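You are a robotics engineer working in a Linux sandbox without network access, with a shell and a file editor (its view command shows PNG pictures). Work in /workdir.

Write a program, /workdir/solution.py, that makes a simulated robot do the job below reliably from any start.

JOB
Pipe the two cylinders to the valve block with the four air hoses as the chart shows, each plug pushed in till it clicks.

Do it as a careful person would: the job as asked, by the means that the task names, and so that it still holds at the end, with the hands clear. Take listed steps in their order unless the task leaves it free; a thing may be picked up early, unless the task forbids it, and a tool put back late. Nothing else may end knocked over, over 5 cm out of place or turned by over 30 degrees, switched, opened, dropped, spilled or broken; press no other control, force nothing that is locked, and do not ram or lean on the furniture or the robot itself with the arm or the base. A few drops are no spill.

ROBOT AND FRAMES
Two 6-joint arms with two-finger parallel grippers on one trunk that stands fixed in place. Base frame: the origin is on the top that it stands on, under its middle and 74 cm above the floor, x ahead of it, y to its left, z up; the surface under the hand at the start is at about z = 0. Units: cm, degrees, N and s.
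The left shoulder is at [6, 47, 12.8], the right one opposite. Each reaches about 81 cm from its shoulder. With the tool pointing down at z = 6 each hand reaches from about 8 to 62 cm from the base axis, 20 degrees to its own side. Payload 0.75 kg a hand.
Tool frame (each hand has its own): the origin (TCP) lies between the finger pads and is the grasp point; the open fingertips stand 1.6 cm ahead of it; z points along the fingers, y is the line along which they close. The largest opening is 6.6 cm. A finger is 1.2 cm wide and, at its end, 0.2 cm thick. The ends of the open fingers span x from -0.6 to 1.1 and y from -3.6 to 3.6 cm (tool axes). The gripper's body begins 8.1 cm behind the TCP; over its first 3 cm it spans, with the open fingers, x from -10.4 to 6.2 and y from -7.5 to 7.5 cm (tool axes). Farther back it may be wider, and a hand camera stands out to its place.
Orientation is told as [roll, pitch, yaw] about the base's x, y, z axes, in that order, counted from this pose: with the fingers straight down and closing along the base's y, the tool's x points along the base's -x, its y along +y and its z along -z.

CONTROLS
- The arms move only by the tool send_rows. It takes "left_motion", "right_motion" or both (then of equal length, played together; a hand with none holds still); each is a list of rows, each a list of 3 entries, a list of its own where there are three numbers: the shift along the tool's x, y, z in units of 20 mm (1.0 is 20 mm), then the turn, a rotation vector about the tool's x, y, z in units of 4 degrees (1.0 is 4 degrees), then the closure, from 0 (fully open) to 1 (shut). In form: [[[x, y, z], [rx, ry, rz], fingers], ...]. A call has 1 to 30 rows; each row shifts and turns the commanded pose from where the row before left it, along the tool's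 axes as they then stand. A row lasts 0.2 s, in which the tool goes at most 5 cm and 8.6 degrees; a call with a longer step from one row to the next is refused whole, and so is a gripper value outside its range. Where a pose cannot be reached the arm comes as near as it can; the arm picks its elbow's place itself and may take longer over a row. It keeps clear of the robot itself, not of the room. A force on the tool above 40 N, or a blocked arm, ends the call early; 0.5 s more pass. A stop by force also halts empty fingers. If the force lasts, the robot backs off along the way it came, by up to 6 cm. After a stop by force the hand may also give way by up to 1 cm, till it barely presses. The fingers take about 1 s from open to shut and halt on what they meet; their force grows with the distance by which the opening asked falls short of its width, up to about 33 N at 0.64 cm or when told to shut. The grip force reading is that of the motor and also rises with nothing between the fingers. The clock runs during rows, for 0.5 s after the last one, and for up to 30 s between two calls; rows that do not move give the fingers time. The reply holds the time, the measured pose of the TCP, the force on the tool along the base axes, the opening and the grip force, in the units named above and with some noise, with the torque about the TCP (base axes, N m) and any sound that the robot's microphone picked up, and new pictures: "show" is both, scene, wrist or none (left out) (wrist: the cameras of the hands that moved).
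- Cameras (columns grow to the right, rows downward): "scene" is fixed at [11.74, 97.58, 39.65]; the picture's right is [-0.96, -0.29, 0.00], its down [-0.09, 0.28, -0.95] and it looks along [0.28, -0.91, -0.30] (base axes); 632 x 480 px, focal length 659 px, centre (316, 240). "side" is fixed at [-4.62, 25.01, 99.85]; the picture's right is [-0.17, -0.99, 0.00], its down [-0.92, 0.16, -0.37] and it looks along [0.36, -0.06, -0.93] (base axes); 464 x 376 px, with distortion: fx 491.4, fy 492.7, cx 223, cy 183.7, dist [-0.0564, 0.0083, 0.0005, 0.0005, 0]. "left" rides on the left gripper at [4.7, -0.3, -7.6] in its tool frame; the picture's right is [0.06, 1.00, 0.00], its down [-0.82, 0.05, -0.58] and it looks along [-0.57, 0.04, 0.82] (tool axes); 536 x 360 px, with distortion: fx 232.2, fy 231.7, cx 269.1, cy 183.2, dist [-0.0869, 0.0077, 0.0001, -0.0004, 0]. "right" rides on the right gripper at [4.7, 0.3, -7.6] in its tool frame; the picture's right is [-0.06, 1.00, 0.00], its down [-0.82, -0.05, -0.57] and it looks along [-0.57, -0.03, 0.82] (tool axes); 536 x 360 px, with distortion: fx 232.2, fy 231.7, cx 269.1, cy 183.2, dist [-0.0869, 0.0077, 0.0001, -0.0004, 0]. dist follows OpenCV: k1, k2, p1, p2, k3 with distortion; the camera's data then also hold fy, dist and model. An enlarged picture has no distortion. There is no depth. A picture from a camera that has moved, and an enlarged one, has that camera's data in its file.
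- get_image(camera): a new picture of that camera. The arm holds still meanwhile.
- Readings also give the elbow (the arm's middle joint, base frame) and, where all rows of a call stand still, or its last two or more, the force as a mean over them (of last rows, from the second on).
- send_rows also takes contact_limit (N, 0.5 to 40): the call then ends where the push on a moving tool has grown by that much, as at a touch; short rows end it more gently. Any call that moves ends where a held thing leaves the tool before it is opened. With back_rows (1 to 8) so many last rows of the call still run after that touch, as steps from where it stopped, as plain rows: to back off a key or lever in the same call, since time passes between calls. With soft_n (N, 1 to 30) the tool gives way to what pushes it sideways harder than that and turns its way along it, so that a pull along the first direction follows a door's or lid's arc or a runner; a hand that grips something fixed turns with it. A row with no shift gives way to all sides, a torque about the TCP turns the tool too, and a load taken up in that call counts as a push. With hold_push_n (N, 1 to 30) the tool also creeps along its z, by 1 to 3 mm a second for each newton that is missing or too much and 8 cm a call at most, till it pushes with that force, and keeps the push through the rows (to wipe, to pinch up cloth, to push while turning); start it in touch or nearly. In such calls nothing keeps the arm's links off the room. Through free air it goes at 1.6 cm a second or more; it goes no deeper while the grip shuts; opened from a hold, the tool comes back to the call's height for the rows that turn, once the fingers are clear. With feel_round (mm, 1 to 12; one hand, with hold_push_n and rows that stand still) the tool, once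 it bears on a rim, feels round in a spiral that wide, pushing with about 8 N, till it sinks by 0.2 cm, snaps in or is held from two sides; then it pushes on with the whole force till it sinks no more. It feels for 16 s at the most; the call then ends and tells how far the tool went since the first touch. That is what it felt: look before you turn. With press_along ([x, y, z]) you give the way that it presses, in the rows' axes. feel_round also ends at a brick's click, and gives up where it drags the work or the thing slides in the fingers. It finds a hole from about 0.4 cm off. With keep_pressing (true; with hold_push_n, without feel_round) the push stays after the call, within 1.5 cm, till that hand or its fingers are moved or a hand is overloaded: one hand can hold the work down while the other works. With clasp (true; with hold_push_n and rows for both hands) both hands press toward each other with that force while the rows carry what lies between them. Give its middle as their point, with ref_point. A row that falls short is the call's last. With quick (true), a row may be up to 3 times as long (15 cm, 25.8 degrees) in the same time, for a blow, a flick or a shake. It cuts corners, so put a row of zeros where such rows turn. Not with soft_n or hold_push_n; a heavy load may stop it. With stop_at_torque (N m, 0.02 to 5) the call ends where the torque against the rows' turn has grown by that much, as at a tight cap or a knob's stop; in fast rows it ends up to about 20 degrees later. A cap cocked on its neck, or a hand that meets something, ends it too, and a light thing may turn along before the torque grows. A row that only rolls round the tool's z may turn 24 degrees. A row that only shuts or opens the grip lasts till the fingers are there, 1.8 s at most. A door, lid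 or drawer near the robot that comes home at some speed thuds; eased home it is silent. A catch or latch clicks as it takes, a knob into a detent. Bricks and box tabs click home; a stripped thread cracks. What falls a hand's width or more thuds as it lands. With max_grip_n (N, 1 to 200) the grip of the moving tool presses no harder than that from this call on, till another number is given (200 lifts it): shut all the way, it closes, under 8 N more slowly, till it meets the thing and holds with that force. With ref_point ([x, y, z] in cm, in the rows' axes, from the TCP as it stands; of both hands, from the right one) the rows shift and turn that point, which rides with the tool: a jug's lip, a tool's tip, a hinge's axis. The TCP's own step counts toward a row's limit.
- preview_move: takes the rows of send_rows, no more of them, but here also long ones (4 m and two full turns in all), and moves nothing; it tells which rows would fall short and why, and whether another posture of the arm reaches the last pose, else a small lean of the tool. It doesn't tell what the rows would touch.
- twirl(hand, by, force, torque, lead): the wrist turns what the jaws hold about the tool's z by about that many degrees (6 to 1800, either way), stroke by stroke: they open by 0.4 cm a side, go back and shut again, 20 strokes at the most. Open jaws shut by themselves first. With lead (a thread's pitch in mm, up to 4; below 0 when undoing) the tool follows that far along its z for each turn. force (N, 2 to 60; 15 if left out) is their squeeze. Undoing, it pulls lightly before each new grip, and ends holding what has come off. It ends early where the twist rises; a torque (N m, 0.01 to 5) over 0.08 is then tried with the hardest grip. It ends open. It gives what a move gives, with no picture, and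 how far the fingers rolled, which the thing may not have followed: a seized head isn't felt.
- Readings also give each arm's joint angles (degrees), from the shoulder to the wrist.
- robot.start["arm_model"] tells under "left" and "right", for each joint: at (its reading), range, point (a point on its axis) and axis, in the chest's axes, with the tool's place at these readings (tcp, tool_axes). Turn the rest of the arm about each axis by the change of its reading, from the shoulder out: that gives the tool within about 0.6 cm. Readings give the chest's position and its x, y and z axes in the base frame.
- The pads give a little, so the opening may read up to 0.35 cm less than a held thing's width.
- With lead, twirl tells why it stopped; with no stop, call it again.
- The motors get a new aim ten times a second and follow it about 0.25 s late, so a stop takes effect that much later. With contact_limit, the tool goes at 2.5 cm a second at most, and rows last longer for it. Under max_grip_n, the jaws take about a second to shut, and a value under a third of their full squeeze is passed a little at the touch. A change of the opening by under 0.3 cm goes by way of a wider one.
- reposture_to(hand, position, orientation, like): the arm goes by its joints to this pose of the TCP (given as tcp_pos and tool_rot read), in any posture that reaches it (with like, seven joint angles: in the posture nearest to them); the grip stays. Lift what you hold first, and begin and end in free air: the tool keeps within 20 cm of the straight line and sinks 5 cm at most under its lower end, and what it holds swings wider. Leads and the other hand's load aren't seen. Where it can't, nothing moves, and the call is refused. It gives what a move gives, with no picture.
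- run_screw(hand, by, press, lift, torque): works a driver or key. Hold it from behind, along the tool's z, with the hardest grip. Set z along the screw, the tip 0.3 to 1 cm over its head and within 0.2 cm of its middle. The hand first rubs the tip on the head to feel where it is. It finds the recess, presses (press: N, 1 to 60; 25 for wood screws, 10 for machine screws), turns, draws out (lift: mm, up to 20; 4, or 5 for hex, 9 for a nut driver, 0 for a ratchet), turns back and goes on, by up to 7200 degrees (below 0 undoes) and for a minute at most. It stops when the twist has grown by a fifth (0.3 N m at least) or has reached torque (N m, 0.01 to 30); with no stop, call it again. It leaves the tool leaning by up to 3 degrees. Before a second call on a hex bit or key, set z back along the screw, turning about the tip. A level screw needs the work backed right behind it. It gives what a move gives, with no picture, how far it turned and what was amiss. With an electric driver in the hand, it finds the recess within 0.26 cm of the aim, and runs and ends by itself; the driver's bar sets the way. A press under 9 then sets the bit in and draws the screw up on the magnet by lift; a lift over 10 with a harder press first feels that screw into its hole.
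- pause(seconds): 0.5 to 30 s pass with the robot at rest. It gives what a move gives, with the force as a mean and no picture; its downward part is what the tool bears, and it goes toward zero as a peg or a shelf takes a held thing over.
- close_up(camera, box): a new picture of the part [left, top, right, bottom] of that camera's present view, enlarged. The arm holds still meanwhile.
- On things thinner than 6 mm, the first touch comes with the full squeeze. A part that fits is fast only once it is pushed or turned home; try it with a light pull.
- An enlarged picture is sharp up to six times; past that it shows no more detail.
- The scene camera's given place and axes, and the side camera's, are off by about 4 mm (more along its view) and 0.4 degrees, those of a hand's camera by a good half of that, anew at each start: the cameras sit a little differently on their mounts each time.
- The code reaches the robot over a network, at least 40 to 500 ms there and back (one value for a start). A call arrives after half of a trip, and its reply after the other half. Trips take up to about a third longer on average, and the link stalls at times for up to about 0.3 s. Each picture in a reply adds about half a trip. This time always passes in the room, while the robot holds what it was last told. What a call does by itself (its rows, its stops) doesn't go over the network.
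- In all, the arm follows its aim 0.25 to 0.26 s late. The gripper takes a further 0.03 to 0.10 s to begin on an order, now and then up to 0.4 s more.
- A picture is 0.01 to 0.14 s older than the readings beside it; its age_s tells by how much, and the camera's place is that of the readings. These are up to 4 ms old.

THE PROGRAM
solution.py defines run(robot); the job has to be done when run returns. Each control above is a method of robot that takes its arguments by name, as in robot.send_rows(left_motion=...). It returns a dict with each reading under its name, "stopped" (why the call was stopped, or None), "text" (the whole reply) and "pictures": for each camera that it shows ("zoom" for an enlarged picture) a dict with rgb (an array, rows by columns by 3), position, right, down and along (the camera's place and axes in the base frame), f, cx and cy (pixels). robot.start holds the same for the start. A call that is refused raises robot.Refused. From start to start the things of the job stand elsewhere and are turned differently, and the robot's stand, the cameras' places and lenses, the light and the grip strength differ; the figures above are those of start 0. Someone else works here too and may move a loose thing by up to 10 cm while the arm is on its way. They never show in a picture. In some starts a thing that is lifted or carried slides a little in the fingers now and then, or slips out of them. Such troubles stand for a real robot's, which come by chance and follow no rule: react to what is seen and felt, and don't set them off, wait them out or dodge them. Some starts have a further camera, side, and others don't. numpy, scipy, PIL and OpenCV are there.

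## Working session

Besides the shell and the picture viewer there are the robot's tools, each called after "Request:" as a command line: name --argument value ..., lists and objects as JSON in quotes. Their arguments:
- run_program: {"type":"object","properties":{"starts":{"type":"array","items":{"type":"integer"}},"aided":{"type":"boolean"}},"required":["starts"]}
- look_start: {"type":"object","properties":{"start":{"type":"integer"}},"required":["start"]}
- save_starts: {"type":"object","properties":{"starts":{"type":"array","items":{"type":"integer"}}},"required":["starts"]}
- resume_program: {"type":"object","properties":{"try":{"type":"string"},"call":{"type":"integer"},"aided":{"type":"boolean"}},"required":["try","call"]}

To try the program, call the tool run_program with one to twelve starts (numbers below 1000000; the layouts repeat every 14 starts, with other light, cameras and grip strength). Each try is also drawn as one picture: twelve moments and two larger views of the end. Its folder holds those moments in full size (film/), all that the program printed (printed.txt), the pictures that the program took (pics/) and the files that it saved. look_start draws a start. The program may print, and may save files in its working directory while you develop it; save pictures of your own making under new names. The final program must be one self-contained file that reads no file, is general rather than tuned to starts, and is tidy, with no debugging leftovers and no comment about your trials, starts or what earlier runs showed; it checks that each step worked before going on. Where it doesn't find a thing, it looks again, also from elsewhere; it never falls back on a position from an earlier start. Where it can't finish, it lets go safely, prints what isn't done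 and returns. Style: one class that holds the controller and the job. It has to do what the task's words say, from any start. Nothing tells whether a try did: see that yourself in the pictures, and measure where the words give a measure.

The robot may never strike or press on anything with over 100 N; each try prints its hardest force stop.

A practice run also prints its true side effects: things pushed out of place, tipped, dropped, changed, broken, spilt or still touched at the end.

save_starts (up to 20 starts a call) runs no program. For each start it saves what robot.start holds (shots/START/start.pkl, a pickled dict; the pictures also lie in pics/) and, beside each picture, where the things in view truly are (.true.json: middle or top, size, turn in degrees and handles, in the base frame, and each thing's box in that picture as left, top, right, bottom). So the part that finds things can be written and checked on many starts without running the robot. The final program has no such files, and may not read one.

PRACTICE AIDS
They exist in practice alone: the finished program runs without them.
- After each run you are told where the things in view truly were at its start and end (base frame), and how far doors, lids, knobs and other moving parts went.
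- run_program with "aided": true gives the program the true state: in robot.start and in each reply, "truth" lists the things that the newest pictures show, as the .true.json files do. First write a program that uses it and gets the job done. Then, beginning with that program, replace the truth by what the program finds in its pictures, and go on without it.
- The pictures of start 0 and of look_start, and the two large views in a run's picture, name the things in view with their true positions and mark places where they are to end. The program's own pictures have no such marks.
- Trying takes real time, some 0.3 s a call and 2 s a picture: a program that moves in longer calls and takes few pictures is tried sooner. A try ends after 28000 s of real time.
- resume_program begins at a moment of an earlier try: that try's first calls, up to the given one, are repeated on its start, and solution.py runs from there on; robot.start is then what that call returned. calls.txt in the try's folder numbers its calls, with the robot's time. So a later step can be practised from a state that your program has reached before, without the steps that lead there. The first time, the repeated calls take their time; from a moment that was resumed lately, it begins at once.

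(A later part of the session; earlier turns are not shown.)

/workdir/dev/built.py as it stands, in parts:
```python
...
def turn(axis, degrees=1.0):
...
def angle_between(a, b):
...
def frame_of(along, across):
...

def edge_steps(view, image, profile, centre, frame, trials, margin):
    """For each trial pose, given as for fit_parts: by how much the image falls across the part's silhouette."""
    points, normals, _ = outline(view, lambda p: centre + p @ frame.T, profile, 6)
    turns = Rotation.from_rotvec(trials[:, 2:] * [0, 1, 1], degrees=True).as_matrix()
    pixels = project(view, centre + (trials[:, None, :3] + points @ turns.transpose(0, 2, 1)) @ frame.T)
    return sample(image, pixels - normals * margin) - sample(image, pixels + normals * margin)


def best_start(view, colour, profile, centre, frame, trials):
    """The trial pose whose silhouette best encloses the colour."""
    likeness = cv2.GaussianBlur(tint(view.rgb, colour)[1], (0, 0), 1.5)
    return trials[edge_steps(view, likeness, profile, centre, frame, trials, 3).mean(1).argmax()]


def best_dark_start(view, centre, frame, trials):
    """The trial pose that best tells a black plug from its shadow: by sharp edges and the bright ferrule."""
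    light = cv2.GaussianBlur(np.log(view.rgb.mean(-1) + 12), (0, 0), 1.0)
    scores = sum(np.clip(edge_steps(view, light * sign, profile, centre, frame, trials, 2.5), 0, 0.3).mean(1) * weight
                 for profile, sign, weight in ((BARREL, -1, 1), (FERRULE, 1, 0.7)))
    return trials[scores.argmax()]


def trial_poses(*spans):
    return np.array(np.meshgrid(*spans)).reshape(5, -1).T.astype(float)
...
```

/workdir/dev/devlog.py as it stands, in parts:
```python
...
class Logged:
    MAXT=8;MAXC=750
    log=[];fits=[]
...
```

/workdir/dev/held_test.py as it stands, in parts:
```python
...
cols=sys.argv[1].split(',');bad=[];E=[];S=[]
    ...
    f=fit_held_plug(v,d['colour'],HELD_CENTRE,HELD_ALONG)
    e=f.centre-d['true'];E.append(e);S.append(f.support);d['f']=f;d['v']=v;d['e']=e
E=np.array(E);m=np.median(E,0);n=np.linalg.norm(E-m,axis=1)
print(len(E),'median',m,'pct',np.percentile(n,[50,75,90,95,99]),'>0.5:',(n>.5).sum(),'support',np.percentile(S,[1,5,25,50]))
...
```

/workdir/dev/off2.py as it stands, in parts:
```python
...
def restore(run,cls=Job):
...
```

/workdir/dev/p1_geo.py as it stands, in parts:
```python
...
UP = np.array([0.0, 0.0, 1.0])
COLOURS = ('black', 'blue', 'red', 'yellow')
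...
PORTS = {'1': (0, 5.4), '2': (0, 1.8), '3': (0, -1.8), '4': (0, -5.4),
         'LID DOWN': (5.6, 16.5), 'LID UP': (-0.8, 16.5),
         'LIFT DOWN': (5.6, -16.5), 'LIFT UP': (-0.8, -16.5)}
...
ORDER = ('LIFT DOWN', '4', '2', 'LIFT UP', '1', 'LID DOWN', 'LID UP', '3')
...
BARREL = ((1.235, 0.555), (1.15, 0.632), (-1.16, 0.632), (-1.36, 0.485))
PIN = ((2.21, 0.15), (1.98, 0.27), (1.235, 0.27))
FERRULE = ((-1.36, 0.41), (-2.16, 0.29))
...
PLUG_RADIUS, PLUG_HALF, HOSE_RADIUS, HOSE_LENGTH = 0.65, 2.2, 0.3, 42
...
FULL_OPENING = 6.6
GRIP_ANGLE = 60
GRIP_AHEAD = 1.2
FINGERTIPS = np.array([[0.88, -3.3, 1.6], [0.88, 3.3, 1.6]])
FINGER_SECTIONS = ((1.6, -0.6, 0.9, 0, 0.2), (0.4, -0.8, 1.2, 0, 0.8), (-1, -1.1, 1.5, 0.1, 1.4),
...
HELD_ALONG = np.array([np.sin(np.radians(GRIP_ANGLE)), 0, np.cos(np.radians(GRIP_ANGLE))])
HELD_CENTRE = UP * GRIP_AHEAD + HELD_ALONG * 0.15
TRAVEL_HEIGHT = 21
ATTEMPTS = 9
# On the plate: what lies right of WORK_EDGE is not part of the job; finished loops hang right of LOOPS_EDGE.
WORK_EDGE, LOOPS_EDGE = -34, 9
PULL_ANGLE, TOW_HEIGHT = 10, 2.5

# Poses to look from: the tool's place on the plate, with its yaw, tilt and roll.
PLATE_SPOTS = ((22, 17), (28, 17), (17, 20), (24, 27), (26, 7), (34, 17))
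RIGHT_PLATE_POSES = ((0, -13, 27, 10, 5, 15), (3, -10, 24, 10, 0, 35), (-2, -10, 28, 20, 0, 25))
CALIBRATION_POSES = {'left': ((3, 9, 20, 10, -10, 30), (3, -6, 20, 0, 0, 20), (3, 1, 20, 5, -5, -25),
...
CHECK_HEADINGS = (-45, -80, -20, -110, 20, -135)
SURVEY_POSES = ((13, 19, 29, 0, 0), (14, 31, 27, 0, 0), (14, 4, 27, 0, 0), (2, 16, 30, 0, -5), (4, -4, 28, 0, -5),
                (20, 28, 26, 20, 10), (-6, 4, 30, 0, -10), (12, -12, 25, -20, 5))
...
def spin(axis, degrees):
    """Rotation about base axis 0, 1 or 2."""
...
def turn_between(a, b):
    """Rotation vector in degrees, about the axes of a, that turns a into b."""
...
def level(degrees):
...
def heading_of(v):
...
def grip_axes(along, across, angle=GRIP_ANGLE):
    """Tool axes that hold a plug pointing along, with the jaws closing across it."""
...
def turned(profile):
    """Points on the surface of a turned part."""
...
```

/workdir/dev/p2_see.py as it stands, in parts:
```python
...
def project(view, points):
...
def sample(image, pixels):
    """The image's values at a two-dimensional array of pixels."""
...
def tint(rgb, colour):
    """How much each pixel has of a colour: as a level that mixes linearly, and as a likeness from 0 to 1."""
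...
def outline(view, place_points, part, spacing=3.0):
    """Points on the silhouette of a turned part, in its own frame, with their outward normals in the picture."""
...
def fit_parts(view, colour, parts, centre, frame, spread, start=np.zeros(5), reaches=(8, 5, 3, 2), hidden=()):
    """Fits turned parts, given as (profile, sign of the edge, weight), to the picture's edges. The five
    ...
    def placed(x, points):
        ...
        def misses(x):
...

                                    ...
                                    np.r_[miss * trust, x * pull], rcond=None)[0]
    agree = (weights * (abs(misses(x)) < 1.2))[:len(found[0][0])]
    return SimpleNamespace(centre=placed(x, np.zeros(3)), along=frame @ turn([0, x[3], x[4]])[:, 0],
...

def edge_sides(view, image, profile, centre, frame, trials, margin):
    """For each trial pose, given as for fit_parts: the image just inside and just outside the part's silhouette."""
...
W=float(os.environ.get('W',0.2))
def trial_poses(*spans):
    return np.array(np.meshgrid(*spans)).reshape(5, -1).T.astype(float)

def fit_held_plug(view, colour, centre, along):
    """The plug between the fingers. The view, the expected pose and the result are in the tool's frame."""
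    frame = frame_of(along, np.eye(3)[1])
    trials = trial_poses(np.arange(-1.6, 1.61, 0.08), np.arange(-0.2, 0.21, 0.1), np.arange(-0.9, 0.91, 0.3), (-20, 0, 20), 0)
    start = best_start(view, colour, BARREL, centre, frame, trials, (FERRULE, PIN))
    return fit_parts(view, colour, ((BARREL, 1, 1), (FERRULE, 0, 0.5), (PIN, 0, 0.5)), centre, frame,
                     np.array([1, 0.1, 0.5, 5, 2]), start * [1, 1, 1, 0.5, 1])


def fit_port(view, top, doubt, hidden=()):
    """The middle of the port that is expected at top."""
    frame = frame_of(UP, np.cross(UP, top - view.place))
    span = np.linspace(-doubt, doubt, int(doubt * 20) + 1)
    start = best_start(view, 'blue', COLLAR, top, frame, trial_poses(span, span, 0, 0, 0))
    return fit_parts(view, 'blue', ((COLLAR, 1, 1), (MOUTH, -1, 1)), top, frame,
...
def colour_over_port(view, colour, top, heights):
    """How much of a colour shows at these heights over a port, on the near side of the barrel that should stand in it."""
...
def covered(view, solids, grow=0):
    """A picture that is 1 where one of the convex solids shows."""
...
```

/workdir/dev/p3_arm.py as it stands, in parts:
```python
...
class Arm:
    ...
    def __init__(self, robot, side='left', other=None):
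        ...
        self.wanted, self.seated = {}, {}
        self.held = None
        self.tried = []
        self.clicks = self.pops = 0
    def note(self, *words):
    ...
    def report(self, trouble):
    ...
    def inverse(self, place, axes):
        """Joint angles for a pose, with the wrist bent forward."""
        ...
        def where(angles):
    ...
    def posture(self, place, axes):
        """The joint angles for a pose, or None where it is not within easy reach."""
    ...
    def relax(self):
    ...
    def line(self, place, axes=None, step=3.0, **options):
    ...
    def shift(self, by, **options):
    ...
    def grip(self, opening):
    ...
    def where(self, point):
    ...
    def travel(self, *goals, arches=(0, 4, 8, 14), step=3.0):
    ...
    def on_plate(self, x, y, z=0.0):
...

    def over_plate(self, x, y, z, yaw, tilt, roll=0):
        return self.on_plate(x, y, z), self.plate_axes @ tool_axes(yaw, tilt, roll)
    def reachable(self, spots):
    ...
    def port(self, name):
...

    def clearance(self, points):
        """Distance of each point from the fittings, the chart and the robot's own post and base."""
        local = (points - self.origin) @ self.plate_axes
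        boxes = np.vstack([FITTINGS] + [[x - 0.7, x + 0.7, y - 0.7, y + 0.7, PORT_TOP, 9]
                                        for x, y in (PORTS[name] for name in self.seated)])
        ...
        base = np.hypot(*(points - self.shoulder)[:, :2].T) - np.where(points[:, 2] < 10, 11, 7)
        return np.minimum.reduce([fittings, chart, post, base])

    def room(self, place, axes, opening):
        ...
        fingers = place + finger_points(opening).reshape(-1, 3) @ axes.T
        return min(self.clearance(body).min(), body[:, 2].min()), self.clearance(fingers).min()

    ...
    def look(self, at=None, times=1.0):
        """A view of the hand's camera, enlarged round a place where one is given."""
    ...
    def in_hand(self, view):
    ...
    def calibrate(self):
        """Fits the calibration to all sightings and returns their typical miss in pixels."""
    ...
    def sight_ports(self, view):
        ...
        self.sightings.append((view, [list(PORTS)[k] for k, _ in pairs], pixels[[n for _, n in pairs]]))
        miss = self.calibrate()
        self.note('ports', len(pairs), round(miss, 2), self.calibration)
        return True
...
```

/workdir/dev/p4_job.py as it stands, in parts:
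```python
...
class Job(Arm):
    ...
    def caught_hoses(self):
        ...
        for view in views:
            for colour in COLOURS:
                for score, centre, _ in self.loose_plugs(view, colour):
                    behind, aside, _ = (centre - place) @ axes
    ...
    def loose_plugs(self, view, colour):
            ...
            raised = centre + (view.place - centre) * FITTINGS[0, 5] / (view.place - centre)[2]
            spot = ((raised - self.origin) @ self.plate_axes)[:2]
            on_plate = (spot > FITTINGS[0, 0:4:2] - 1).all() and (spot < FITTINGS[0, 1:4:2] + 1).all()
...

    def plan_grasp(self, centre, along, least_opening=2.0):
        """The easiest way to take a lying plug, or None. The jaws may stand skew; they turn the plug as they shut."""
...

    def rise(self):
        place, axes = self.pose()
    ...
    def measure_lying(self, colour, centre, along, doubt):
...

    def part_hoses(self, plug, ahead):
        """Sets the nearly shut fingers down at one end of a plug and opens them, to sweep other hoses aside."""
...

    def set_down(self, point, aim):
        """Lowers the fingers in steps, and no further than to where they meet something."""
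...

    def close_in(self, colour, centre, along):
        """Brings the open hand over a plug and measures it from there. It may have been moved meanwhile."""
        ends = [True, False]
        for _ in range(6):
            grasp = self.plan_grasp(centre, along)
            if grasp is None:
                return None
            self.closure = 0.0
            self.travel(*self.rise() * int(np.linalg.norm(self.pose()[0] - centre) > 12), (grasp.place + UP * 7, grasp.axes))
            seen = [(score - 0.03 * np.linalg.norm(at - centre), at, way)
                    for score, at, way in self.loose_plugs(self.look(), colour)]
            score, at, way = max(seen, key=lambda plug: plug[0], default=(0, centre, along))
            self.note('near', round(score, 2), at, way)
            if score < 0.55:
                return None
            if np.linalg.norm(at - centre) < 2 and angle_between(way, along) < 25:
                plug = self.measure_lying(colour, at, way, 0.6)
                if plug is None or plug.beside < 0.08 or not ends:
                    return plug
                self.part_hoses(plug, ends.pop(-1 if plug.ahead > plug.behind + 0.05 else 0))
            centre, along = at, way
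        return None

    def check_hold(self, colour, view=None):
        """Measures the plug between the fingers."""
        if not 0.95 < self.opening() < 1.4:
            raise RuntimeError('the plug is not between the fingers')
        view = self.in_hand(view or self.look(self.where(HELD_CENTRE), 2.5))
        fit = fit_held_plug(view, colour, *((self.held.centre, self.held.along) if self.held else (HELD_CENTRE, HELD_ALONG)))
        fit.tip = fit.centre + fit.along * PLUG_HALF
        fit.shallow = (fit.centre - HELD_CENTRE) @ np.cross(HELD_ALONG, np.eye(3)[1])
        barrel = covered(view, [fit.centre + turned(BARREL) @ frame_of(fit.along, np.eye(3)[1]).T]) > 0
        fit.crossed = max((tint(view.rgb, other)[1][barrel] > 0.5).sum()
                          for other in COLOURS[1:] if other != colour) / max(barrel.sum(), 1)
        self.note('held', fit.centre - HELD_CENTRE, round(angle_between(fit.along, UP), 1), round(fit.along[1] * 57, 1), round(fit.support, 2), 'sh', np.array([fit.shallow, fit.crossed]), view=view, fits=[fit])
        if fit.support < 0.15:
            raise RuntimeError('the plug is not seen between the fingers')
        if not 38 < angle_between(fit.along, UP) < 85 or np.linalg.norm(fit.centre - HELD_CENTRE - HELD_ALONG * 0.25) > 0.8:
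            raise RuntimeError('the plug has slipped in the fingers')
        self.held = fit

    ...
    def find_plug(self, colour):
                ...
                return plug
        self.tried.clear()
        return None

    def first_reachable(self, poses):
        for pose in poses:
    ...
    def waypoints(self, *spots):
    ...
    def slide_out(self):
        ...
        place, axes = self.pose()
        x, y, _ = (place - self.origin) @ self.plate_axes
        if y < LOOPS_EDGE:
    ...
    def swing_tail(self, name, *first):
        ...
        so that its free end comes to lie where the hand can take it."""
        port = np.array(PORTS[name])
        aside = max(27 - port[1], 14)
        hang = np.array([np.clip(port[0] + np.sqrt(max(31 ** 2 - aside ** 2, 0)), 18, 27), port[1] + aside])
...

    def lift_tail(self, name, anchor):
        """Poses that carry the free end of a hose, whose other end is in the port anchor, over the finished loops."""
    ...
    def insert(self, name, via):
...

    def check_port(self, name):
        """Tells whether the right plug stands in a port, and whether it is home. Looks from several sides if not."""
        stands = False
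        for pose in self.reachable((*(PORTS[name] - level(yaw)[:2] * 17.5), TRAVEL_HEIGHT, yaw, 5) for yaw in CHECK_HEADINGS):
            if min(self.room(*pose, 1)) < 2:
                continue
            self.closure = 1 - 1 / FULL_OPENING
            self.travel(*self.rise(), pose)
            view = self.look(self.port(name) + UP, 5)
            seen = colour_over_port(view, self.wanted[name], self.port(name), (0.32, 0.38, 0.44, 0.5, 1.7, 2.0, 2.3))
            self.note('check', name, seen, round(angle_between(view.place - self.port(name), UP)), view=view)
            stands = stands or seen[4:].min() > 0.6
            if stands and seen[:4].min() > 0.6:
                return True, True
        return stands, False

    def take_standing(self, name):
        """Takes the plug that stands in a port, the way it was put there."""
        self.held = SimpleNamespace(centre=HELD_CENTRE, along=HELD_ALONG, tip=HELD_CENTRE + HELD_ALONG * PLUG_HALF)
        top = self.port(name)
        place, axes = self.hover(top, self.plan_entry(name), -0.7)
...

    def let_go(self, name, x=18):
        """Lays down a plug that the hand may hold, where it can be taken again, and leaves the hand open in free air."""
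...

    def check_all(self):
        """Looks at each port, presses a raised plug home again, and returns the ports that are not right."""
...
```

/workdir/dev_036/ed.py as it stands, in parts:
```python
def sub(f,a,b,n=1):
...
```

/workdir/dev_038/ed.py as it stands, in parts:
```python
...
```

```bash
cd /workdir/dev; cat > /tmp/e4.py <<'EOF'
from ed import *
cut('p2_see.py','def edge_sides','def trial_poses','''def edge_steps(view, image, profile, centre, frame, trials, margin):
    """For each trial pose, given as for fit_parts: by how much the image falls across the part's silhouette."""
    points, normals, _ = outline(view, lambda p: centre + p @ frame.T, profile, 6)
    turns = Rotation.from_rotvec(trials[:, 2:] * [0, 1, 1], degrees=True).as_matrix()
    pixels = project(view, centre + (trials[:, None, :3] + points @ turns.transpose(0, 2, 1)) @ frame.T)
    return sample(image, pixels - normals * margin) - sample(image, pixels + normals * margin)


def best_start(view, colour, profile, centre, frame, trials):
    """The trial pose whose silhouette best encloses the colour."""
    likeness = cv2.GaussianBlur(tint(view.rgb, colour)[1], (0, 0), 1.5)
    return trials[edge_steps(view, likeness, profile, centre, frame, trials, 3).mean(1).argmax()]


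def best_dark_start(view, centre, frame, trials):
    """The trial pose that best tells a black plug from its shadow: by sharp edges and the bright ferrule."""
    light = cv2.GaussianBlur(np.log(view.rgb.mean(-1) + 12), (0, 0), 1.0)
    scores = sum(np.clip(edge_steps(view, light * sign, profile, centre, frame, trials, 2.5), 0, 0.3).mean(1) * weight
                 for profile, sign, weight in ((BARREL, -1, 1), (FERRULE, 1, 0.7)))
    return trials[scores.argmax()]


''')
cut('p2_see.py',"def fit_held_plug","def fit_port",'''def fit_held_plug(view, colour, centre, along):
    """The plug between the fingers. The view, the expected pose and the result are in the tool's frame.
    It is sought by its colour and, as the background may share that, also where it is expected, by any edges."""
    frame = frame_of(along, np.eye(3)[1])
    trials = trial_poses(np.arange(-1.6, 1.61, 0.08), (-0.2, -0.1, 0, 0.1, 0.2), np.arange(-0.9, 1, 0.3), (-20, 0, 20), 0)
    starts = [(best_start(view, colour, BARREL, centre, frame, trials) * [1, 1, 1, 0.5, 1], 1)]
    starts += [(np.eye(5)[0] * slid, 0) for slid in (0, -0.25, 0.25)]
    fits = [fit_parts(view, colour, ((BARREL, sign, 1), (FERRULE, 0, 0.5), (PIN, 0, 0.5)), centre, frame,
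                      np.array([1, 0.1, 0.5, 5, 2]), start) for start, sign in starts]
    global DBG; DBG = fits
    return max(fits, key=lambda fit: fit.metal + 0.15 * (fit is fits[0]))


''')
cut('p2_see.py',"    agree = (weights","def edge_steps",'''    agree = np.split(weights * (abs(misses(x)) < 1.2), [len(found[0][0])])
    return SimpleNamespace(centre=placed(x, np.zeros(3)), along=frame @ turn([0, x[3], x[4]])[:, 0],
                           support=agree[0].mean(), metal=agree[1].mean() / parts[1][2], hulls=covers[len(hidden):])


''')
sub('held_test.py',"d['e']=e\n","d['e']=e;d['all']=p2_see.DBG\n")
open('held_test.py','a').write('''
pickle.dump([(d['run'],d['i'],[(np.linalg.norm(f.centre-d['true']-m),f.support,f.metal) for f in d['all']]) for d in D if 'f' in d],open('/tmp/hall_'+cols[0]+'.pkl','wb'))
''')
EOF
PYTHONPATH=. python /tmp/e4.py; python held_test.py red,yellow,blue & python held_test.py black; wait; python - <<'EOF'
import pickle,numpy as np
np.set_printoptions(precision=2,suppress=True,linewidth=170)
for c in('black','red'):
  A=pickle.load(open(f'/tmp/hall_{c}.pkl','rb'))
  print(c,np.percentile([a[0][2] for _,_,a in A if a[0][0]<.3],[0,1,5,50]))
  for r,i,a in A:
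    if a[0][0]>.35: print(r,i,np.array(a).ravel())
EOF
```

```text
280 median [0.02 0.04 0.01] pct [0.09 0.14 0.18 0.22 0.33] >0.5: 1 support [0.35 0.39 0.45 0.48]
794 median [0.02 0.05 0.01] pct [0.1  0.15 0.21 0.24 0.34] >0.5: 3 support [0.34 0.44 0.56 0.6 ]
black [0.29 0.33 0.35 0.6 ]
036_start18 267 [1.71 0.25 0.1  0.16 0.63 0.61 0.28 0.38 0.49 0.41 0.39 0.37]
040_start33 281 [1.79 0.31 0.03 0.16 0.62 0.33 0.63 0.35 0.29 0.49 0.47 0.45]
040_start33 301 [1.69 0.26 0.04 0.04 0.59 0.45 0.34 0.46 0.26 0.29 0.61 0.44]
040_start33 321 [1.49 0.28 0.03 0.07 0.46 0.52 0.41 0.41 0.3  0.32 0.59 0.55]
040_start33 341 [1.18 0.12 0.19 0.13 0.65 0.45 0.57 0.51 0.5  0.38 0.42 0.38]
040_start33 361 [1.82 0.38 0.04 0.05 0.58 0.54 0.28 0.36 0.38 0.25 0.33 0.51]
040_start33 381 [0.81 0.15 0.25 0.13 0.49 0.63 0.15 0.33 0.37 0.22 0.42 0.26]
040_start33 402 [2.08 0.21 0.02 0.14 0.6  0.6  0.26 0.33 0.36 0.17 0.43 0.41]
red [0.15 0.26 0.35 0.58]
037_start20 407 [0.4  0.62 0.57 0.37 0.85 0.54 0.32 0.6  0.48 0.49 0.57 0.47]
039_start24 358 [0.35 0.6  0.6  0.36 0.74 0.63 0.64 0.29 0.27 0.29 0.44 0.35]
039_start24 400 [0.79 0.34 0.22 0.14 0.46 0.31 0.49 0.31 0.11 0.5  0.38 0.22]
039_start24 403 [0.94 0.33 0.34 0.15 0.63 0.35 0.47 0.42 0.2  0.49 0.43 0.34]
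040_start28 597 [0.81 0.27 0.44 0.14 0.64 0.47 0.23 0.25 0.28 0.18 0.33 0.33]
040_start28 654 [0.38 0.33 0.53 0.44 0.32 0.41 0.89 0.41 0.23 0.1  0.74 0.61]
040_start29 357 [0.62 0.4  0.41 0.12 0.61 0.5  0.4  0.3  0.31 0.15 0.61 0.58]
040_start36 147 [0.99 0.29 0.34 0.13 0.38 0.58 0.47 0.23 0.12 0.12 0.36 0.53]
040_start36 198 [0.38 0.58 0.55 0.4  0.68 0.55 0.51 0.26 0.2  0.4  0.66 0.58]
040_start36 409 [0.37 0.62 0.6  0.41 0.7  0.59 0.28 0.25 0.3  0.1  0.44 0.39]
```

```bash
cd /workdir/dev; python - <<'EOF'
import pickle,numpy as np
np.set_printoptions(precision=2,suppress=True,linewidth=170)
for c in('black','red'):
  A=np.array([a for _,_,a in pickle.load(open(f'/tmp/hall_{c}.pkl','rb'))])
  print(c,'only prior',np.percentile(A[:,1,0],[50,90,99,100]))
  for n in (2,4):
   for b in (0,.1,.2,.3):
    s=A[:,:n,1]+A[:,:n,2];s[:,0]+=b;e=A[np.arange(len(A)),s.argmax(1),0]
    print(n,b,np.percentile(e,[50,90,99,100]),(e>.35).sum(),(s.argmax(1)>0).mean().round(2),np.percentile(s.max(1)-b*(s.argmax(1)==0),[0,1,5]))
EOF
```

```text
black only prior [0.1  0.23 0.68 0.96]
2 0 [0.1  0.17 0.27 0.29] 0 0.88 [0.8  0.84 0.96]
2 0.1 [0.09 0.17 0.27 0.29] 0 0.85 [0.8  0.84 0.96]
2 0.2 [0.09 0.17 0.27 0.29] 0 0.64 [0.8  0.82 0.86]
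2 0.3 [0.09 0.17 0.27 0.33] 0 0.16 [0.65 0.77 0.83]
4 0 [0.1  0.17 0.29 0.33] 0 1.0 [0.9  0.94 1.02]
4 0.1 [0.1  0.17 0.28 0.32] 0 0.98 [0.86 0.94 1.02]
4 0.2 [0.1  0.17 0.27 0.32] 0 0.72 [0.82 0.84 0.89]
4 0.3 [0.1  0.17 0.28 0.33] 0 0.18 [0.65 0.77 0.83]
red only prior [0.14 0.39 0.66 0.83]
2 0 [0.11 0.22 0.36 0.52] 11 0.56 [0.62 0.8  0.94]
2 0.1 [0.1  0.21 0.32 0.43] 6 0.29 [0.6  0.79 0.92]
2 0.2 [0.1  0.2  0.32 0.43] 6 0.06 [0.6  0.78 0.9 ]
2 0.3 [0.1  0.21 0.33 0.79] 6 0.02 [0.56 0.75 0.89]
4 0 [0.11 0.22 0.36 0.52] 11 0.72 [0.64 0.85 0.97]
4 0.1 [0.1  0.21 0.32 0.46] 6 0.39 [0.64 0.83 0.95]
4 0.2 [0.1  0.2  0.32 0.43] 5 0.09 [0.64 0.79 0.91]
4 0.3 [0.1  0.2  0.32 0.79] 5 0.02 [0.56 0.75 0.9 ]
```

```bash
cd /workdir/dev; cat > /tmp/e5.py <<'EOF'
from ed import *
cut('p2_see.py',"    starts = [(best_start","def fit_port",'''    start = best_start(view, colour, BARREL, centre, frame, trials) * [1, 1, 1, 0.5, 1]
    tinted, edged = (fit_parts(view, colour, ((BARREL, sign, 1), (FERRULE, 0, 0.5), (PIN, 0, 0.5)), centre, frame,
                               np.array([1, 0.1, 0.5, 5, 2]), start * sign) for sign in (1, 0))
    return edged if edged.support + edged.metal > tinted.support + tinted.metal + 0.25 else tinted


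''')
sub('held_test.py',";d['all']=p2_see.DBG","")
s=open('held_test.py').read();open('held_test.py','w').write(s[:s.index('\npickle.dump')])
EOF
PYTHONPATH=. python /tmp/e5.py; cd ../runs;  f(){ awk -v a=$2 -v b=$3 '/^[0-9]+ /{n=$1} n>=a&&n<=b' $1/trace.txt | cut -c1-150; }; f 040_start29 187 197; cd ../dev; cat > /tmp/t1.py <<'EOF'
from off2 import *
for run in ('040_start29','040_start28','040_start30'):
    a,L=restore(run);print(run,a.origin)
    for spot in ((13,26,39,-20,20),(18,27,37,52,22),(15,27,37,52,22),(18.5,30,37,52,22),(25,33,37,33,22),(9.9,14.4,30,52,22),(12.6,-2.1,24,52,22)):
        w=a.waypoints(spot)
        print(spot,[( ((p-a.origin)@a.plate_axes).round(),round(angle_between(R[:,2],-UP)),(a.inverse(p,R)).round()) for p,R in w])
EOF
PYTHONPATH=. python /tmp/t1.py
```

```text
187 set_down<take 292.2 [13.14 10.85  1.62] F [-2.8, 5.2, 2.2] w 2.0   
188 set_down<take 293.0 [13.15 10.84  1.62] F [1.7, -1.5, 0.0] w 2.0   
    > down [ 0.03 -0.12 -0.11]
189 take<connect 294.0 [13.15 10.86  1.63] F [1.4, -2.7, 0.5] w 1.17   
190 take<connect 295.3 [13.15 10.87  8.16] F [0.9, 0.2, -2.8] w 1.17   
191 PIC check_hold<take ('yellow', array([13.1, 11.7,  7.2]), 91)  
    > held [ 0.17 -0.    0.08] 59.3 -0.1 0.6 sh [-0.01  0.  ]
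192 swing_tail<connect 302.9 [13.11 26.97 38.22] F [-2.8, -0.4, -3.4] w 1.17   
193 swing_tail<connect 306.2 [18.17 27.14 37.02] F [-2.7, 1.7, -4.3] w 1.17   
    > entry 2 (0.09563538504390212, -25)
194 insert<connect 311.0 [-1.93  3.33 16.6 ] F [-0.6, 0.3, 1.8] w 1.17   
195 PIC check_hold<insert ('yellow', array([-1.1,  2.9, 15.7]), 1)  
    > held [ 0.17 -0.01  0.06] 58.2 0.4 0.55 sh [-0.03  0.  ]
    > entry 2 (0.07783954890027112, -25)
196 insert<connect 313.0 [-1.    2.2   9.62] F [-0.9, -0.5, 1.6] w 1.17   
197 PIC sight_port<insert ('yellow', array([-0.2,  1.7,  8.6]), 0)  
    > held [ 0.15 -0.01  0.1 ] 58.7 0.2 0.6 sh [0.01 0.  ]
    > port [0.04 0.13 0.01] 0.97 tip [-0.14 -0.18  1.85] tilt [ -0.25   0.28 -57.  ]Traceback (most recent call last):
  File "/tmp/t1.py", line 1, in <module>
    from off2 import *
  File "/workdir/dev/off2.py", line 1, in <module>
    from devlog import *
  File "/workdir/dev/devlog.py", line 2, in <module>
    from p4_job import *
  File "/workdir/dev/p4_job.py", line 1, in <module>
    from p3_arm import *
  File "/workdir/dev/p3_arm.py", line 1, in <module>
    from p2_see import *
  File "/workdir/dev/p2_see.py", line 1, in <module>
    from p1_geo import *
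  File "/workdir/dev/p1_geo.py", line 6, in <module>
    import cv2
ModuleNotFoundError: No module named 'cv2'
```

```bash
cd /workdir/dev; cp -r /workdir/dev /workdir/dev_040; cat > /tmp/e6.py <<'EOF'
from ed import *
G,A,J='p1_geo.py','p3_arm.py','p4_job.py'
sub(G,"ATTEMPTS = 9\n","ATTEMPTS, CHOOSY_ATTEMPTS = 14, 8\n")
sub(G,"GRIP_ANGLE = 60\n","GRIP_ANGLE = 60\nFIRM_ANGLES, OTHER_ANGLES = (GRIP_ANGLE, 65, 55), (75, 90, 105, 120)\n")
sub(G,"PULL_ANGLE, TOW_HEIGHT = 10, 2.5\n","""PULL_ANGLE, TOW_HEIGHT = 10, 2.5
# Where a hose is let hang, and along which heading from its first port it is then trailed.
TRAILS = {'1': (18.5, 30, 53), '2': (17, 27.5, 55), '3': (17, 27, 55), '4': (17, 27, 56),
          'LID DOWN': (28, 33, 37), 'LID UP': (25, 33, 33), 'LIFT DOWN': (15, 27, 64), 'LIFT UP': (15, 27, 56)}
""")
# grazing
sub(A,'''    def clearance(self, points):
        """Distance of each point from the fittings, the chart and the robot's own post and base."""''','''    def clearance(self, points, graze=0.0):
        """Distance of each point from the fittings, the robot's own post and base, and the chart, which may be grazed."""''')
sub(A,"[fittings, chart, post, base]","[fittings, chart + graze, post, base]")
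sub(A,"self.clearance(fingers).min()","self.clearance(fingers, 0.5).min()")
sub(A,"        miss = self.calibrate()\n        self.note('ports', len(pairs), round(miss, 2), self.calibration)","        self.calibrate()\n        self.note('ports', len(pairs), self.calibration)")
cut(J,"    def plan_grasp(","    def rise(",'''    def plan_grasp(self, centre, along, least_opening=2.0, angles=FIRM_ANGLES):
        """The easiest way to take a lying plug, or None. The jaws may stand skew; they turn the plug as they shut."""
        best = None
        for skew, angle, lean in product((0, 12, -12, 22, -22, 32, -32, 42, -42), angles, (0, 8, -8, 16, -16)):
            cost = abs(angle - GRIP_ANGLE) * 0.15 * (angle in FIRM_ANGLES) + lean ** 2 * 0.012 + abs(skew) * 0.1
            if best and cost >= best.cost:
                continue
            opening, aim = least_opening + abs(skew) * 0.04, spin(2, skew) @ along
            axes = turn(aim, lean) @ grip_axes(aim, np.cross(aim, UP), angle)
            place = centre - along * 0.15 - axes[:, 2] * GRIP_AHEAD
            if any(self.posture(place + UP * z, axes) is None for z in (0, 7)):
                continue
            body, fingers = np.min([self.room(place + UP * z, axes, opening) for z in (0.3, 1.2, 2.1)], 0)
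            cost += 3 * max(0, 1.4 - body) + 3 * max(0, 0.6 - fingers)
            if body > 0.5 and fingers > 0.1 and (best is None or cost < best.cost):
                best = SimpleNamespace(cost=cost, place=place, axes=axes, opening=opening, skew=skew, angle=angle)
        return best

    def plan_any_grasp(self, centre, along):
        """A firm grasp, which will do for plugging in, or else one that serves to lay the plug down elsewhere."""
        for way, angles in ((1, FIRM_ANGLES), (1, OTHER_ANGLES), (-1, (GRIP_ANGLE, *OTHER_ANGLES))):
            grasp = self.plan_grasp(centre, along * way, angles=angles)
            if grasp:
                grasp.way, grasp.firm = way, angles == FIRM_ANGLES
                return grasp
        return None

''')
cut(J,"    def part_hoses(","    def set_down(",'''    def part_hoses(self, plug, ends):
        """Sets the nearly shut fingers down at one end of a plug and opens them, to sweep other hoses aside.
        Returns the end at which that could be done: 1 for the pin's, -1 for the hose's, else None."""
        for end, opening in product(ends, (3.6, 2.4)):
            grasp = self.plan_grasp(plug.centre + plug.along * (3.05 * end + 0.15), plug.along, opening)
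            if grasp and abs(grasp.skew) < 15 and np.linalg.norm(turn_between(self.pose()[1], grasp.axes)) < 45:
                self.closure = 1 - 0.7 / FULL_OPENING
                self.line(grasp.place + UP * 2.2, grasp.axes, step=1.0)
                self.set_down(UP * GRIP_AHEAD, grasp.place + grasp.axes[:, 2] * GRIP_AHEAD)
                self.grip(opening + 0.8)
                self.shift(UP * 4)
                return end
        return None

''')
cut(J,"    def close_in(","    def first_reachable(",'''    def close_in(self, colour, centre, along):
        """Brings the open hand over a plug and measures it from there. It may have been moved meanwhile."""
        parted = []
        for _ in range(7):
            grasp = self.plan_any_grasp(centre, along)
            if grasp is None:
                return None
            self.closure = 0.0
            far = np.linalg.norm(self.pose()[0] - centre) > 12
            self.travel(*(self.rise() if far else []), (grasp.place + UP * 7, grasp.axes))
            seen = [(score - 0.03 * np.linalg.norm(at - centre), at, way)
                    for score, at, way in self.loose_plugs(self.look(), colour)]
            score, at, way = max(seen, key=lambda plug: plug[0], default=(0, centre, along))
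            self.note('near', round(score, 2), at, way)
            if score < 0.55:
                return None
            if np.linalg.norm(at - centre) < 2 and angle_between(way, along) < 25:
                plug = self.measure_lying(colour, at, way, 0.6)
                if plug is None or plug.beside < 0.06 or len(parted) > 2:
                    return plug
                ends = (-1, 1) if plug.ahead > plug.behind + 0.05 else (1, -1)
                parted.append(self.part_hoses(plug, sorted(ends, key=parted.count)))
                if parted[-1] is None:
                    return plug
            centre, along = at, way
        return None

    def check_hold(self, colour, view=None):
        """Measures the plug between the fingers, and notes which other hoses show right beside it."""
        if not 0.95 < self.opening() < 1.4:
            raise RuntimeError('the plug is not between the fingers')
        view = self.in_hand(view or self.look(self.where(HELD_CENTRE), 2.5))
        fit = fit_held_plug(view, colour, self.held.centre, self.held.along)
        fit.tip = fit.centre + fit.along * PLUG_HALF
        fit.shallow = (fit.centre - HELD_CENTRE) @ np.cross(HELD_ALONG, np.eye(3)[1])
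        barrel = [fit.centre + turned(BARREL) @ frame_of(fit.along, np.eye(3)[1]).T]
        inside, round_it = covered(view, barrel) > 0, covered(view, barrel, 18) > 0
        inks = {ink: tint(view.rgb, ink)[1] > 0.5 for ink in COLOURS}
        fit.company = {ink for ink in COLOURS[1:] if ink != colour and inks[ink][round_it].sum() > 120}
        self.note('held', fit.centre - HELD_CENTRE, round(angle_between(fit.along, UP), 1), round(fit.along[1] * 57, 1), np.array([fit.support, fit.metal, fit.shallow, inks[colour][inside].mean()]), fit.company or '', view=view, fits=[fit])
        if fit.support < 0.15 or inks[colour][inside].mean() < 0.25:
            raise RuntimeError('the plug is not seen between the fingers')
        off = np.linalg.norm(fit.centre - HELD_CENTRE - HELD_ALONG * 0.25)
        if not 38 < angle_between(fit.along, UP) < 85 or off > 0.8:
            raise RuntimeError('the plug has slipped in the fingers')
        self.held = fit

    def expect_hold(self):
        self.held = SimpleNamespace(centre=HELD_CENTRE, along=HELD_ALONG, tip=HELD_CENTRE + HELD_ALONG * PLUG_HALF)

    def carries_other_hose(self, colour, along):
        """Tells whether a hose that shows beside the lifted plug stays there when the hand moves."""
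        company = self.held.company
        aside = np.cross(UP, along)
        for step in (aside * np.sign(-aside[0]) * 2.5 + UP, UP * 2 - along * 2.5, aside * np.sign(aside[0]) * 1.5 + UP * 2):
            if company:
                self.shift(step)
                self.check_hold(colour)
                company = company & self.held.company
        return bool(company)

    def take(self, colour, plug, choosy):
        """Picks a plug up and returns the grasp."""
        grasp = self.plan_any_grasp(plug.centre, plug.along)
        if grasp is None:
            raise RuntimeError('the plug is out of reach')
        self.note('grasp', round(grasp.cost, 1), grasp.skew, grasp.angle, grasp.way)
        if np.linalg.norm(turn_between(self.pose()[1], grasp.axes)) > 35:
            self.travel((grasp.place + UP * 7, grasp.axes))
        self.closure = 1 - grasp.opening / FULL_OPENING
        self.line(grasp.place + UP * 2.2, grasp.axes, step=1.0)
        closer = self.measure_lying(colour, plug.centre, plug.along, 0.3)
        centre = closer.centre if closer and closer.support > 0.6 * plug.support else plug.centre
        self.set_down(UP * GRIP_AHEAD, np.r_[centre[:2], max(centre[2], 0.4)] - plug.along * 0.15)
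        self.grip(0)
        self.shift(UP * 7)
        if not grasp.firm:
            return grasp
        self.expect_hold()
        self.check_hold(colour)
        if self.pops or choosy and self.carries_other_hose(colour, plug.along):
            self.shift(UP * (centre[2] + 2 - self.where(HELD_CENTRE)[2]))
            self.grip(4)
            raise RuntimeError('another hose was taken along')
        if choosy and self.held.shallow > 0.3:
            raise RuntimeError('the plug is not held well')
        return grasp

    def sighted_plugs(self, colour):
        """Loose plugs of a colour that the hand can take, as seen from one place after another. A hose is best
        begun at its left end, away from the finished loops. A plug that was twice tried in vain is passed over."""
        anchors = [self.port(name) for name in self.seated if self.seated[name] == colour]
        awkward = []
        for pose in self.reachable(SURVEY_POSES):
            self.closure = 0.0
            self.travel(*self.rise(), pose)
            handy = []
            for score, centre, along in self.loose_plugs(self.look(), colour)[:4]:
                y = self.plate_spot(centre)[1]
                tries = sum(np.linalg.norm(centre - spot) < 1.2 for spot in self.tried)
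                tethered = all(np.linalg.norm(centre - anchor) < HOSE_LENGTH for anchor in anchors)
                grasp = score > 0.7 and y > WORK_EDGE and tries < 2 and tethered and self.plan_any_grasp(centre, along)
                if score > 0.62: self.note('plug', round(score, 2), self.plate_spot(centre), round(heading_of(along)), tries, grasp and (round(grasp.cost, 1), grasp.firm))
                if grasp:
                    rank = min(score, 1.05) + 0.003 * y - 0.02 * grasp.cost - 0.2 * tries - 0.1 * (not grasp.firm)
                    easy = (anchors or y > LOOPS_EDGE) and (grasp.firm or score > 0.95)
                    (handy if easy else awkward).append((rank, centre, along))
            yield from sorted(handy, key=lambda plug: plug[0])[-1:]
        yield from sorted(awkward, key=lambda plug: plug[0])[-1:]

    def find_plug(self, colour):
        for _, centre, along in self.sighted_plugs(colour):
            self.tried.append(centre)
            plug = self.close_in(colour, centre, along)
            if plug:
                return plug
        self.tried.clear()
        return None

''')
sub(A,"    def over_plate(","    def plate_spot(self, points):\n        return (points - self.origin) @ self.plate_axes\n\n    def over_plate(")
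sub(A,"        local = (points - self.origin) @ self.plate_axes\n","        local = self.plate_spot(points)\n")
sub(J,"((raised - self.origin) @ self.plate_axes)[:2]","self.plate_spot(raised)[:2]")
sub(J,"x, y, _ = (place - self.origin) @ self.plate_axes","x, y, _ = self.plate_spot(place)")
cut(J,"        port = np.array(PORTS[name])\n        aside","    def lift_tail",'''        *hang, heading = TRAILS[name]
        yaw, trail = min(heading, 52), PORTS[name] + level(heading)[:2] * 16
        self.travel(*first, *self.waypoints((13, 26, 39, -20, 20), (*hang, 37, yaw, 22)))
        return self.waypoints((*trail, max(22, 37 - 0.45 * np.linalg.norm(hang - trail)), yaw, 22))

''')
sub(J,"        self.held = SimpleNamespace(centre=HELD_CENTRE, along=HELD_ALONG, tip=HELD_CENTRE + HELD_ALONG * PLUG_HALF)\n        top =","        self.expect_hold()\n        top =")
sub(J,"        self.held = None\n        self.tried.clear()","        self.tried.clear()")
sub(A,"        self.held = None\n","        self.expect_hold()\n")
# check_port
cut(J,"    def check_port(","    def take_standing",'''    def check_port(self, name):
        """Tells whether the right plug stands in a port, and whether it is home. Looks from several sides if not."""
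        shows = []
        spots = [(*(PORTS[name] - level(yaw)[:2] * 17.5), TRAVEL_HEIGHT, yaw, 5) for yaw in CHECK_HEADINGS]
        for pose in self.reachable(spots):
            if min(self.room(*pose, 1)) < 2:
                continue
            self.closure = 1 - 1 / FULL_OPENING
            self.travel(*self.rise(), pose)
            view = self.look(self.port(name) + UP, 5)
            seen = colour_over_port(view, self.wanted[name], self.port(name), (0.32, 0.38, 0.44, 0.5, 1.7, 2.0, 2.3))
            self.note('check', name, seen, round(angle_between(view.place - self.port(name), UP)), view=view)
            shows.append(seen[4:].min() > 0.6)
            if any(shows) and seen[:4].min() > 0.6:
                return True, True
        return sum(shows) >= min(max(len(shows), 1), 2), False

''')
cut(J,"    def let_go(","    def check_all(",'''    def lay_down(self, name, x, way=1, angle=GRIP_ANGLE):
        """Lays a port's plug down where it is easy to take, pointing to the left."""
        anchor = self.anchor(name)
        y, heading = (min(PORTS[anchor][1] + 22, 33), 65) if anchor else (33, 90)
        yaw = heading - 180 * (way > 0)
        self.travel(*self.rise(), *self.waypoints(*((x, y, z, yaw, angle - 90) for z in (TRAVEL_HEIGHT, 2.2))))
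        self.grip(2.4)
        self.shift(UP * 6)

    def let_go(self, name, x):
        """Lays down a plug that the hand may hold, and leaves the hand open in free air."""
        with suppress(*self.troubles):
            self.relax()
            if self.closure == 1 and self.opening() > 0.8:
                return self.lay_down(name, x)
        with suppress(*self.troubles):
            self.grip(2.4)
            self.shift(UP * 6)

    def stray_hoses(self, names):
        """Those of the ports whose hose shows no plug to the left of where the loops will hang."""
        self.closure = 0.0
        for pose in self.reachable(SURVEY_POSES[:3]):
            if names:
                self.travel(*self.rise(), pose)
                view = self.look()
                names = [name for name in names if not any(
                    score > 0.8 and self.plate_spot(centre)[1] > LOOPS_EDGE
                    for score, centre, _ in self.loose_plugs(view, self.wanted[name]))]
        return names

    def gather(self, names):
        """Draws stray hoses over to the left before further loops are made over them."""
        for name in self.stray_hoses(names):
            self.note('STRAY', name)
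            for x in (18, 15, 21):
                try:
                    plug = self.find_plug(self.wanted[name])
                    if plug and self.plate_spot(plug.centre)[1] < LOOPS_EDGE:
                        grasp = self.take(self.wanted[name], plug, True)
                        self.travel(*self.slide_out())
                        self.lay_down(name, x, grasp.way, grasp.angle)
                    break
                except self.troubles as trouble:
                    self.report(trouble)
                    self.let_go(name, x)

    def connect(self, name, attempt):
        colour, anchor, x = self.wanted[name], self.anchor(name), (18, 15, 21)[attempt % 3]
        try:
            plug = self.find_plug(colour)
            if plug:
                grasp = self.take(colour, plug, attempt < CHOOSY_ATTEMPTS)
                if not grasp.firm:
                    self.lay_down(name, x, grasp.way, grasp.angle)
                elif anchor:
                    self.insert(name, self.lift_tail(name, anchor))
                else:
                    self.insert(name, self.swing_tail(name, *self.slide_out()))
            elif self.check_port(name)[0]:
                self.reseat(name)
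            elif anchor and self.check_port(anchor)[0]:
                self.replug(anchor)
            elif anchor:
                del self.seated[anchor]
            else:
                raise RuntimeError(f'no {colour} plug was found within reach')
        except self.troubles as trouble:
            self.report(trouble)
            self.let_go(name, x)

    def connect_all(self, stuck):
        """Does one hose after the other, and goes back to any that was heard to come out again."""
        colours = [self.wanted[name] for name in ORDER]
        names = sorted(ORDER, key=lambda name: colours.index(self.wanted[name]))
        attempts = Counter(dict.fromkeys(stuck, ATTEMPTS))
        while True:
            if self.pops:
                self.pops = 0
                self.seated = {name: colour for name, colour in self.seated.items() if self.check_port(name)[0]}
            left = [name for name in names if name not in self.seated and attempts[self.wanted[name]] < ATTEMPTS]
            if not left:
                return
            colour = self.wanted[left[0]]
            if not attempts[colour]:
                self.gather([name for name in names[::2] if name in left[1:] and not self.anchor(name)])
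            self.connect(left[0], attempts[colour])
            attempts[colour] += 1

''')
sub(J,"            for colour in COLOURS:\n                for score, centre, _ in self.loose_plugs(view, colour):","            for colour in set(COLOURS) - set(self.seated.values()):\n                for score, centre, _ in self.loose_plugs(view, colour):")
sub('devlog.py',"MAXT=8;MAXC=750","MAXT=10;MAXC=800")
EOF
PYTHONPATH=. python /tmp/e6.py; python build.py; cat > /tmp/t2.py <<'EOF'
from off2 import *
import time
for run,cases in (('040_start29',[(24.4,11,88),(28,23.1,40),(11.5,18,0)]),('040_start30',[(24.5,7.5,88),(24.6,7,60),(27,24,20)]),('040_start28',[(28,22,30),(34,22,10),(27,24,0),(18,20,-10),(18,20,-45),(18,20,180)])):
    a,L=restore(run);a.now=L[-1] if 'left_tcp_pos' in L[-1] else L[-2];a.chart=L[100]['chart']
    for x,y,h in cases:
        t=time.time();g=a.plan_any_grasp(a.on_plate(x,y,.65),level(h));print(run,x,y,h,g and (round(g.cost,1),g.skew,g.angle,g.way),round(time.time()-t,2))
    for way in(1,-1):
        print(way,[[len(a.waypoints(*((x,y,z,h-180*(way>0),an-90) for z in (21,2.2)))) for an in (60,90,120)] for x,y,h in((18,33,90),(18,33,65),(18,24,65),(18,5.5,65))])
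    for n,(x,y,h) in TRAILS.items():
        tr=PORTS[n]+level(h)[:2]*16;yaw=min(h,52)
        print(n,[a.plate_spot(p).round() for p,_ in a.waypoints((x,y,37,yaw,22),(*tr,max(22,37-.45*np.linalg.norm([x,y]-tr)),yaw,22))],end=' ')
    print()
EOF
PYTHONPATH=.:$PYTHONPATH python /tmp/t2.py | sed 's/array//g'
```

```text
unused: []
long: [344, 374, 415, 435, 476, 497, 655, 749, 825, 874, 875, 919, 1115, 1116, 1259, 1412] lines 1690
040_start29 24.4 11 88 (3.6, -12, 60, 1) 0.15
040_start29 28 23.1 40 (4.2, -12, 65, 1) 0.21
040_start29 11.5 18 0 (4.7, 32, 65, 1) 0.21
1 [[2, 2, 2], [2, 2, 2], [2, 2, 2], [2, 2, 2]]
-1 [[2, 2, 2], [2, 2, 2], [2, 2, 2], [2, 2, 2]]
1 [([19., 30., 37.]), ([10., 18., 30.])] 2 [([17., 27., 37.]), ([ 9., 15., 30.])] 3 [([17., 27., 37.]), ([ 9., 11., 29.])] 4 [([17., 27., 37.]), ([ 9.,  8., 28.])] LID DOWN [([28., 33., 37.]), ([18., 26., 32.])] LID UP [([25., 33., 37.]), ([13., 25., 30.])] LIFT DOWN [([15., 27., 37.]), ([13., -2., 24.])] LIFT UP [([15., 27., 37.]), ([ 8., -3., 23.])] 
040_start30 24.5 7.5 88 (4.8, -12, 65, 1) 0.19
040_start30 24.6 7 60 (1.6, 0, 60, 1) 0.03
040_start30 27 24 20 (0.0, 0, 60, 1) 0.0
1 [[2, 2, 2], [2, 2, 2], [2, 2, 2], [2, 2, 2]]
-1 [[2, 2, 2], [2, 2, 2], [2, 2, 2], [2, 2, 2]]
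1 [([18., 30., 37.]), ([10., 18., 30.])] 2 [([17., 28., 37.]), ([ 9., 15., 30.])] 3 [([17., 27., 37.]), ([ 9., 11., 29.])] 4 [([17., 27., 37.]), ([ 9.,  8., 28.])] LID DOWN [([28., 33., 37.]), ([18., 26., 32.])] LID UP [([25., 33., 37.]), ([13., 25., 30.])] LIFT DOWN [([15., 27., 37.]), ([13., -2., 24.])] LIFT UP [([15., 27., 37.]), ([ 8., -3., 23.])] 
040_start28 28 22 30 (0.7, 0, 60, 1) 0.01
040_start28 34 22 10 None 1.49
040_start28 27 24 0 (0.8, 0, 65, 1) 0.01
040_start28 18 20 -10 (0.8, 0, 65, 1) 0.01
040_start28 18 20 -45 (0.0, 0, 60, 1) 0.0
040_start28 18 20 180 (2.2, 22, 60, 1) 0.17
1 [[2, 2, 2], [2, 2, 2], [2, 2, 2], [2, 2, 2]]
-1 [[2, 2, 2], [2, 2, 2], [2, 2, 2], [2, 2, 2]]
1 [([18., 30., 37.]), ([10., 18., 30.])] 2 [([17., 27., 37.]), ([ 9., 15., 30.])] 3 [([17., 27., 37.]), ([ 9., 11., 29.])] 4 [([17., 27., 37.]), ([ 9.,  8., 28.])] LID DOWN [([28., 33., 37.]), ([18., 26., 32.])] LID UP [([25., 33., 37.]), ([13., 25., 30.])] LIFT DOWN [([15., 27., 37.]), ([13., -2., 24.])] LIFT UP [([15., 27., 37.]), ([ 8., -3., 23.])] 
```

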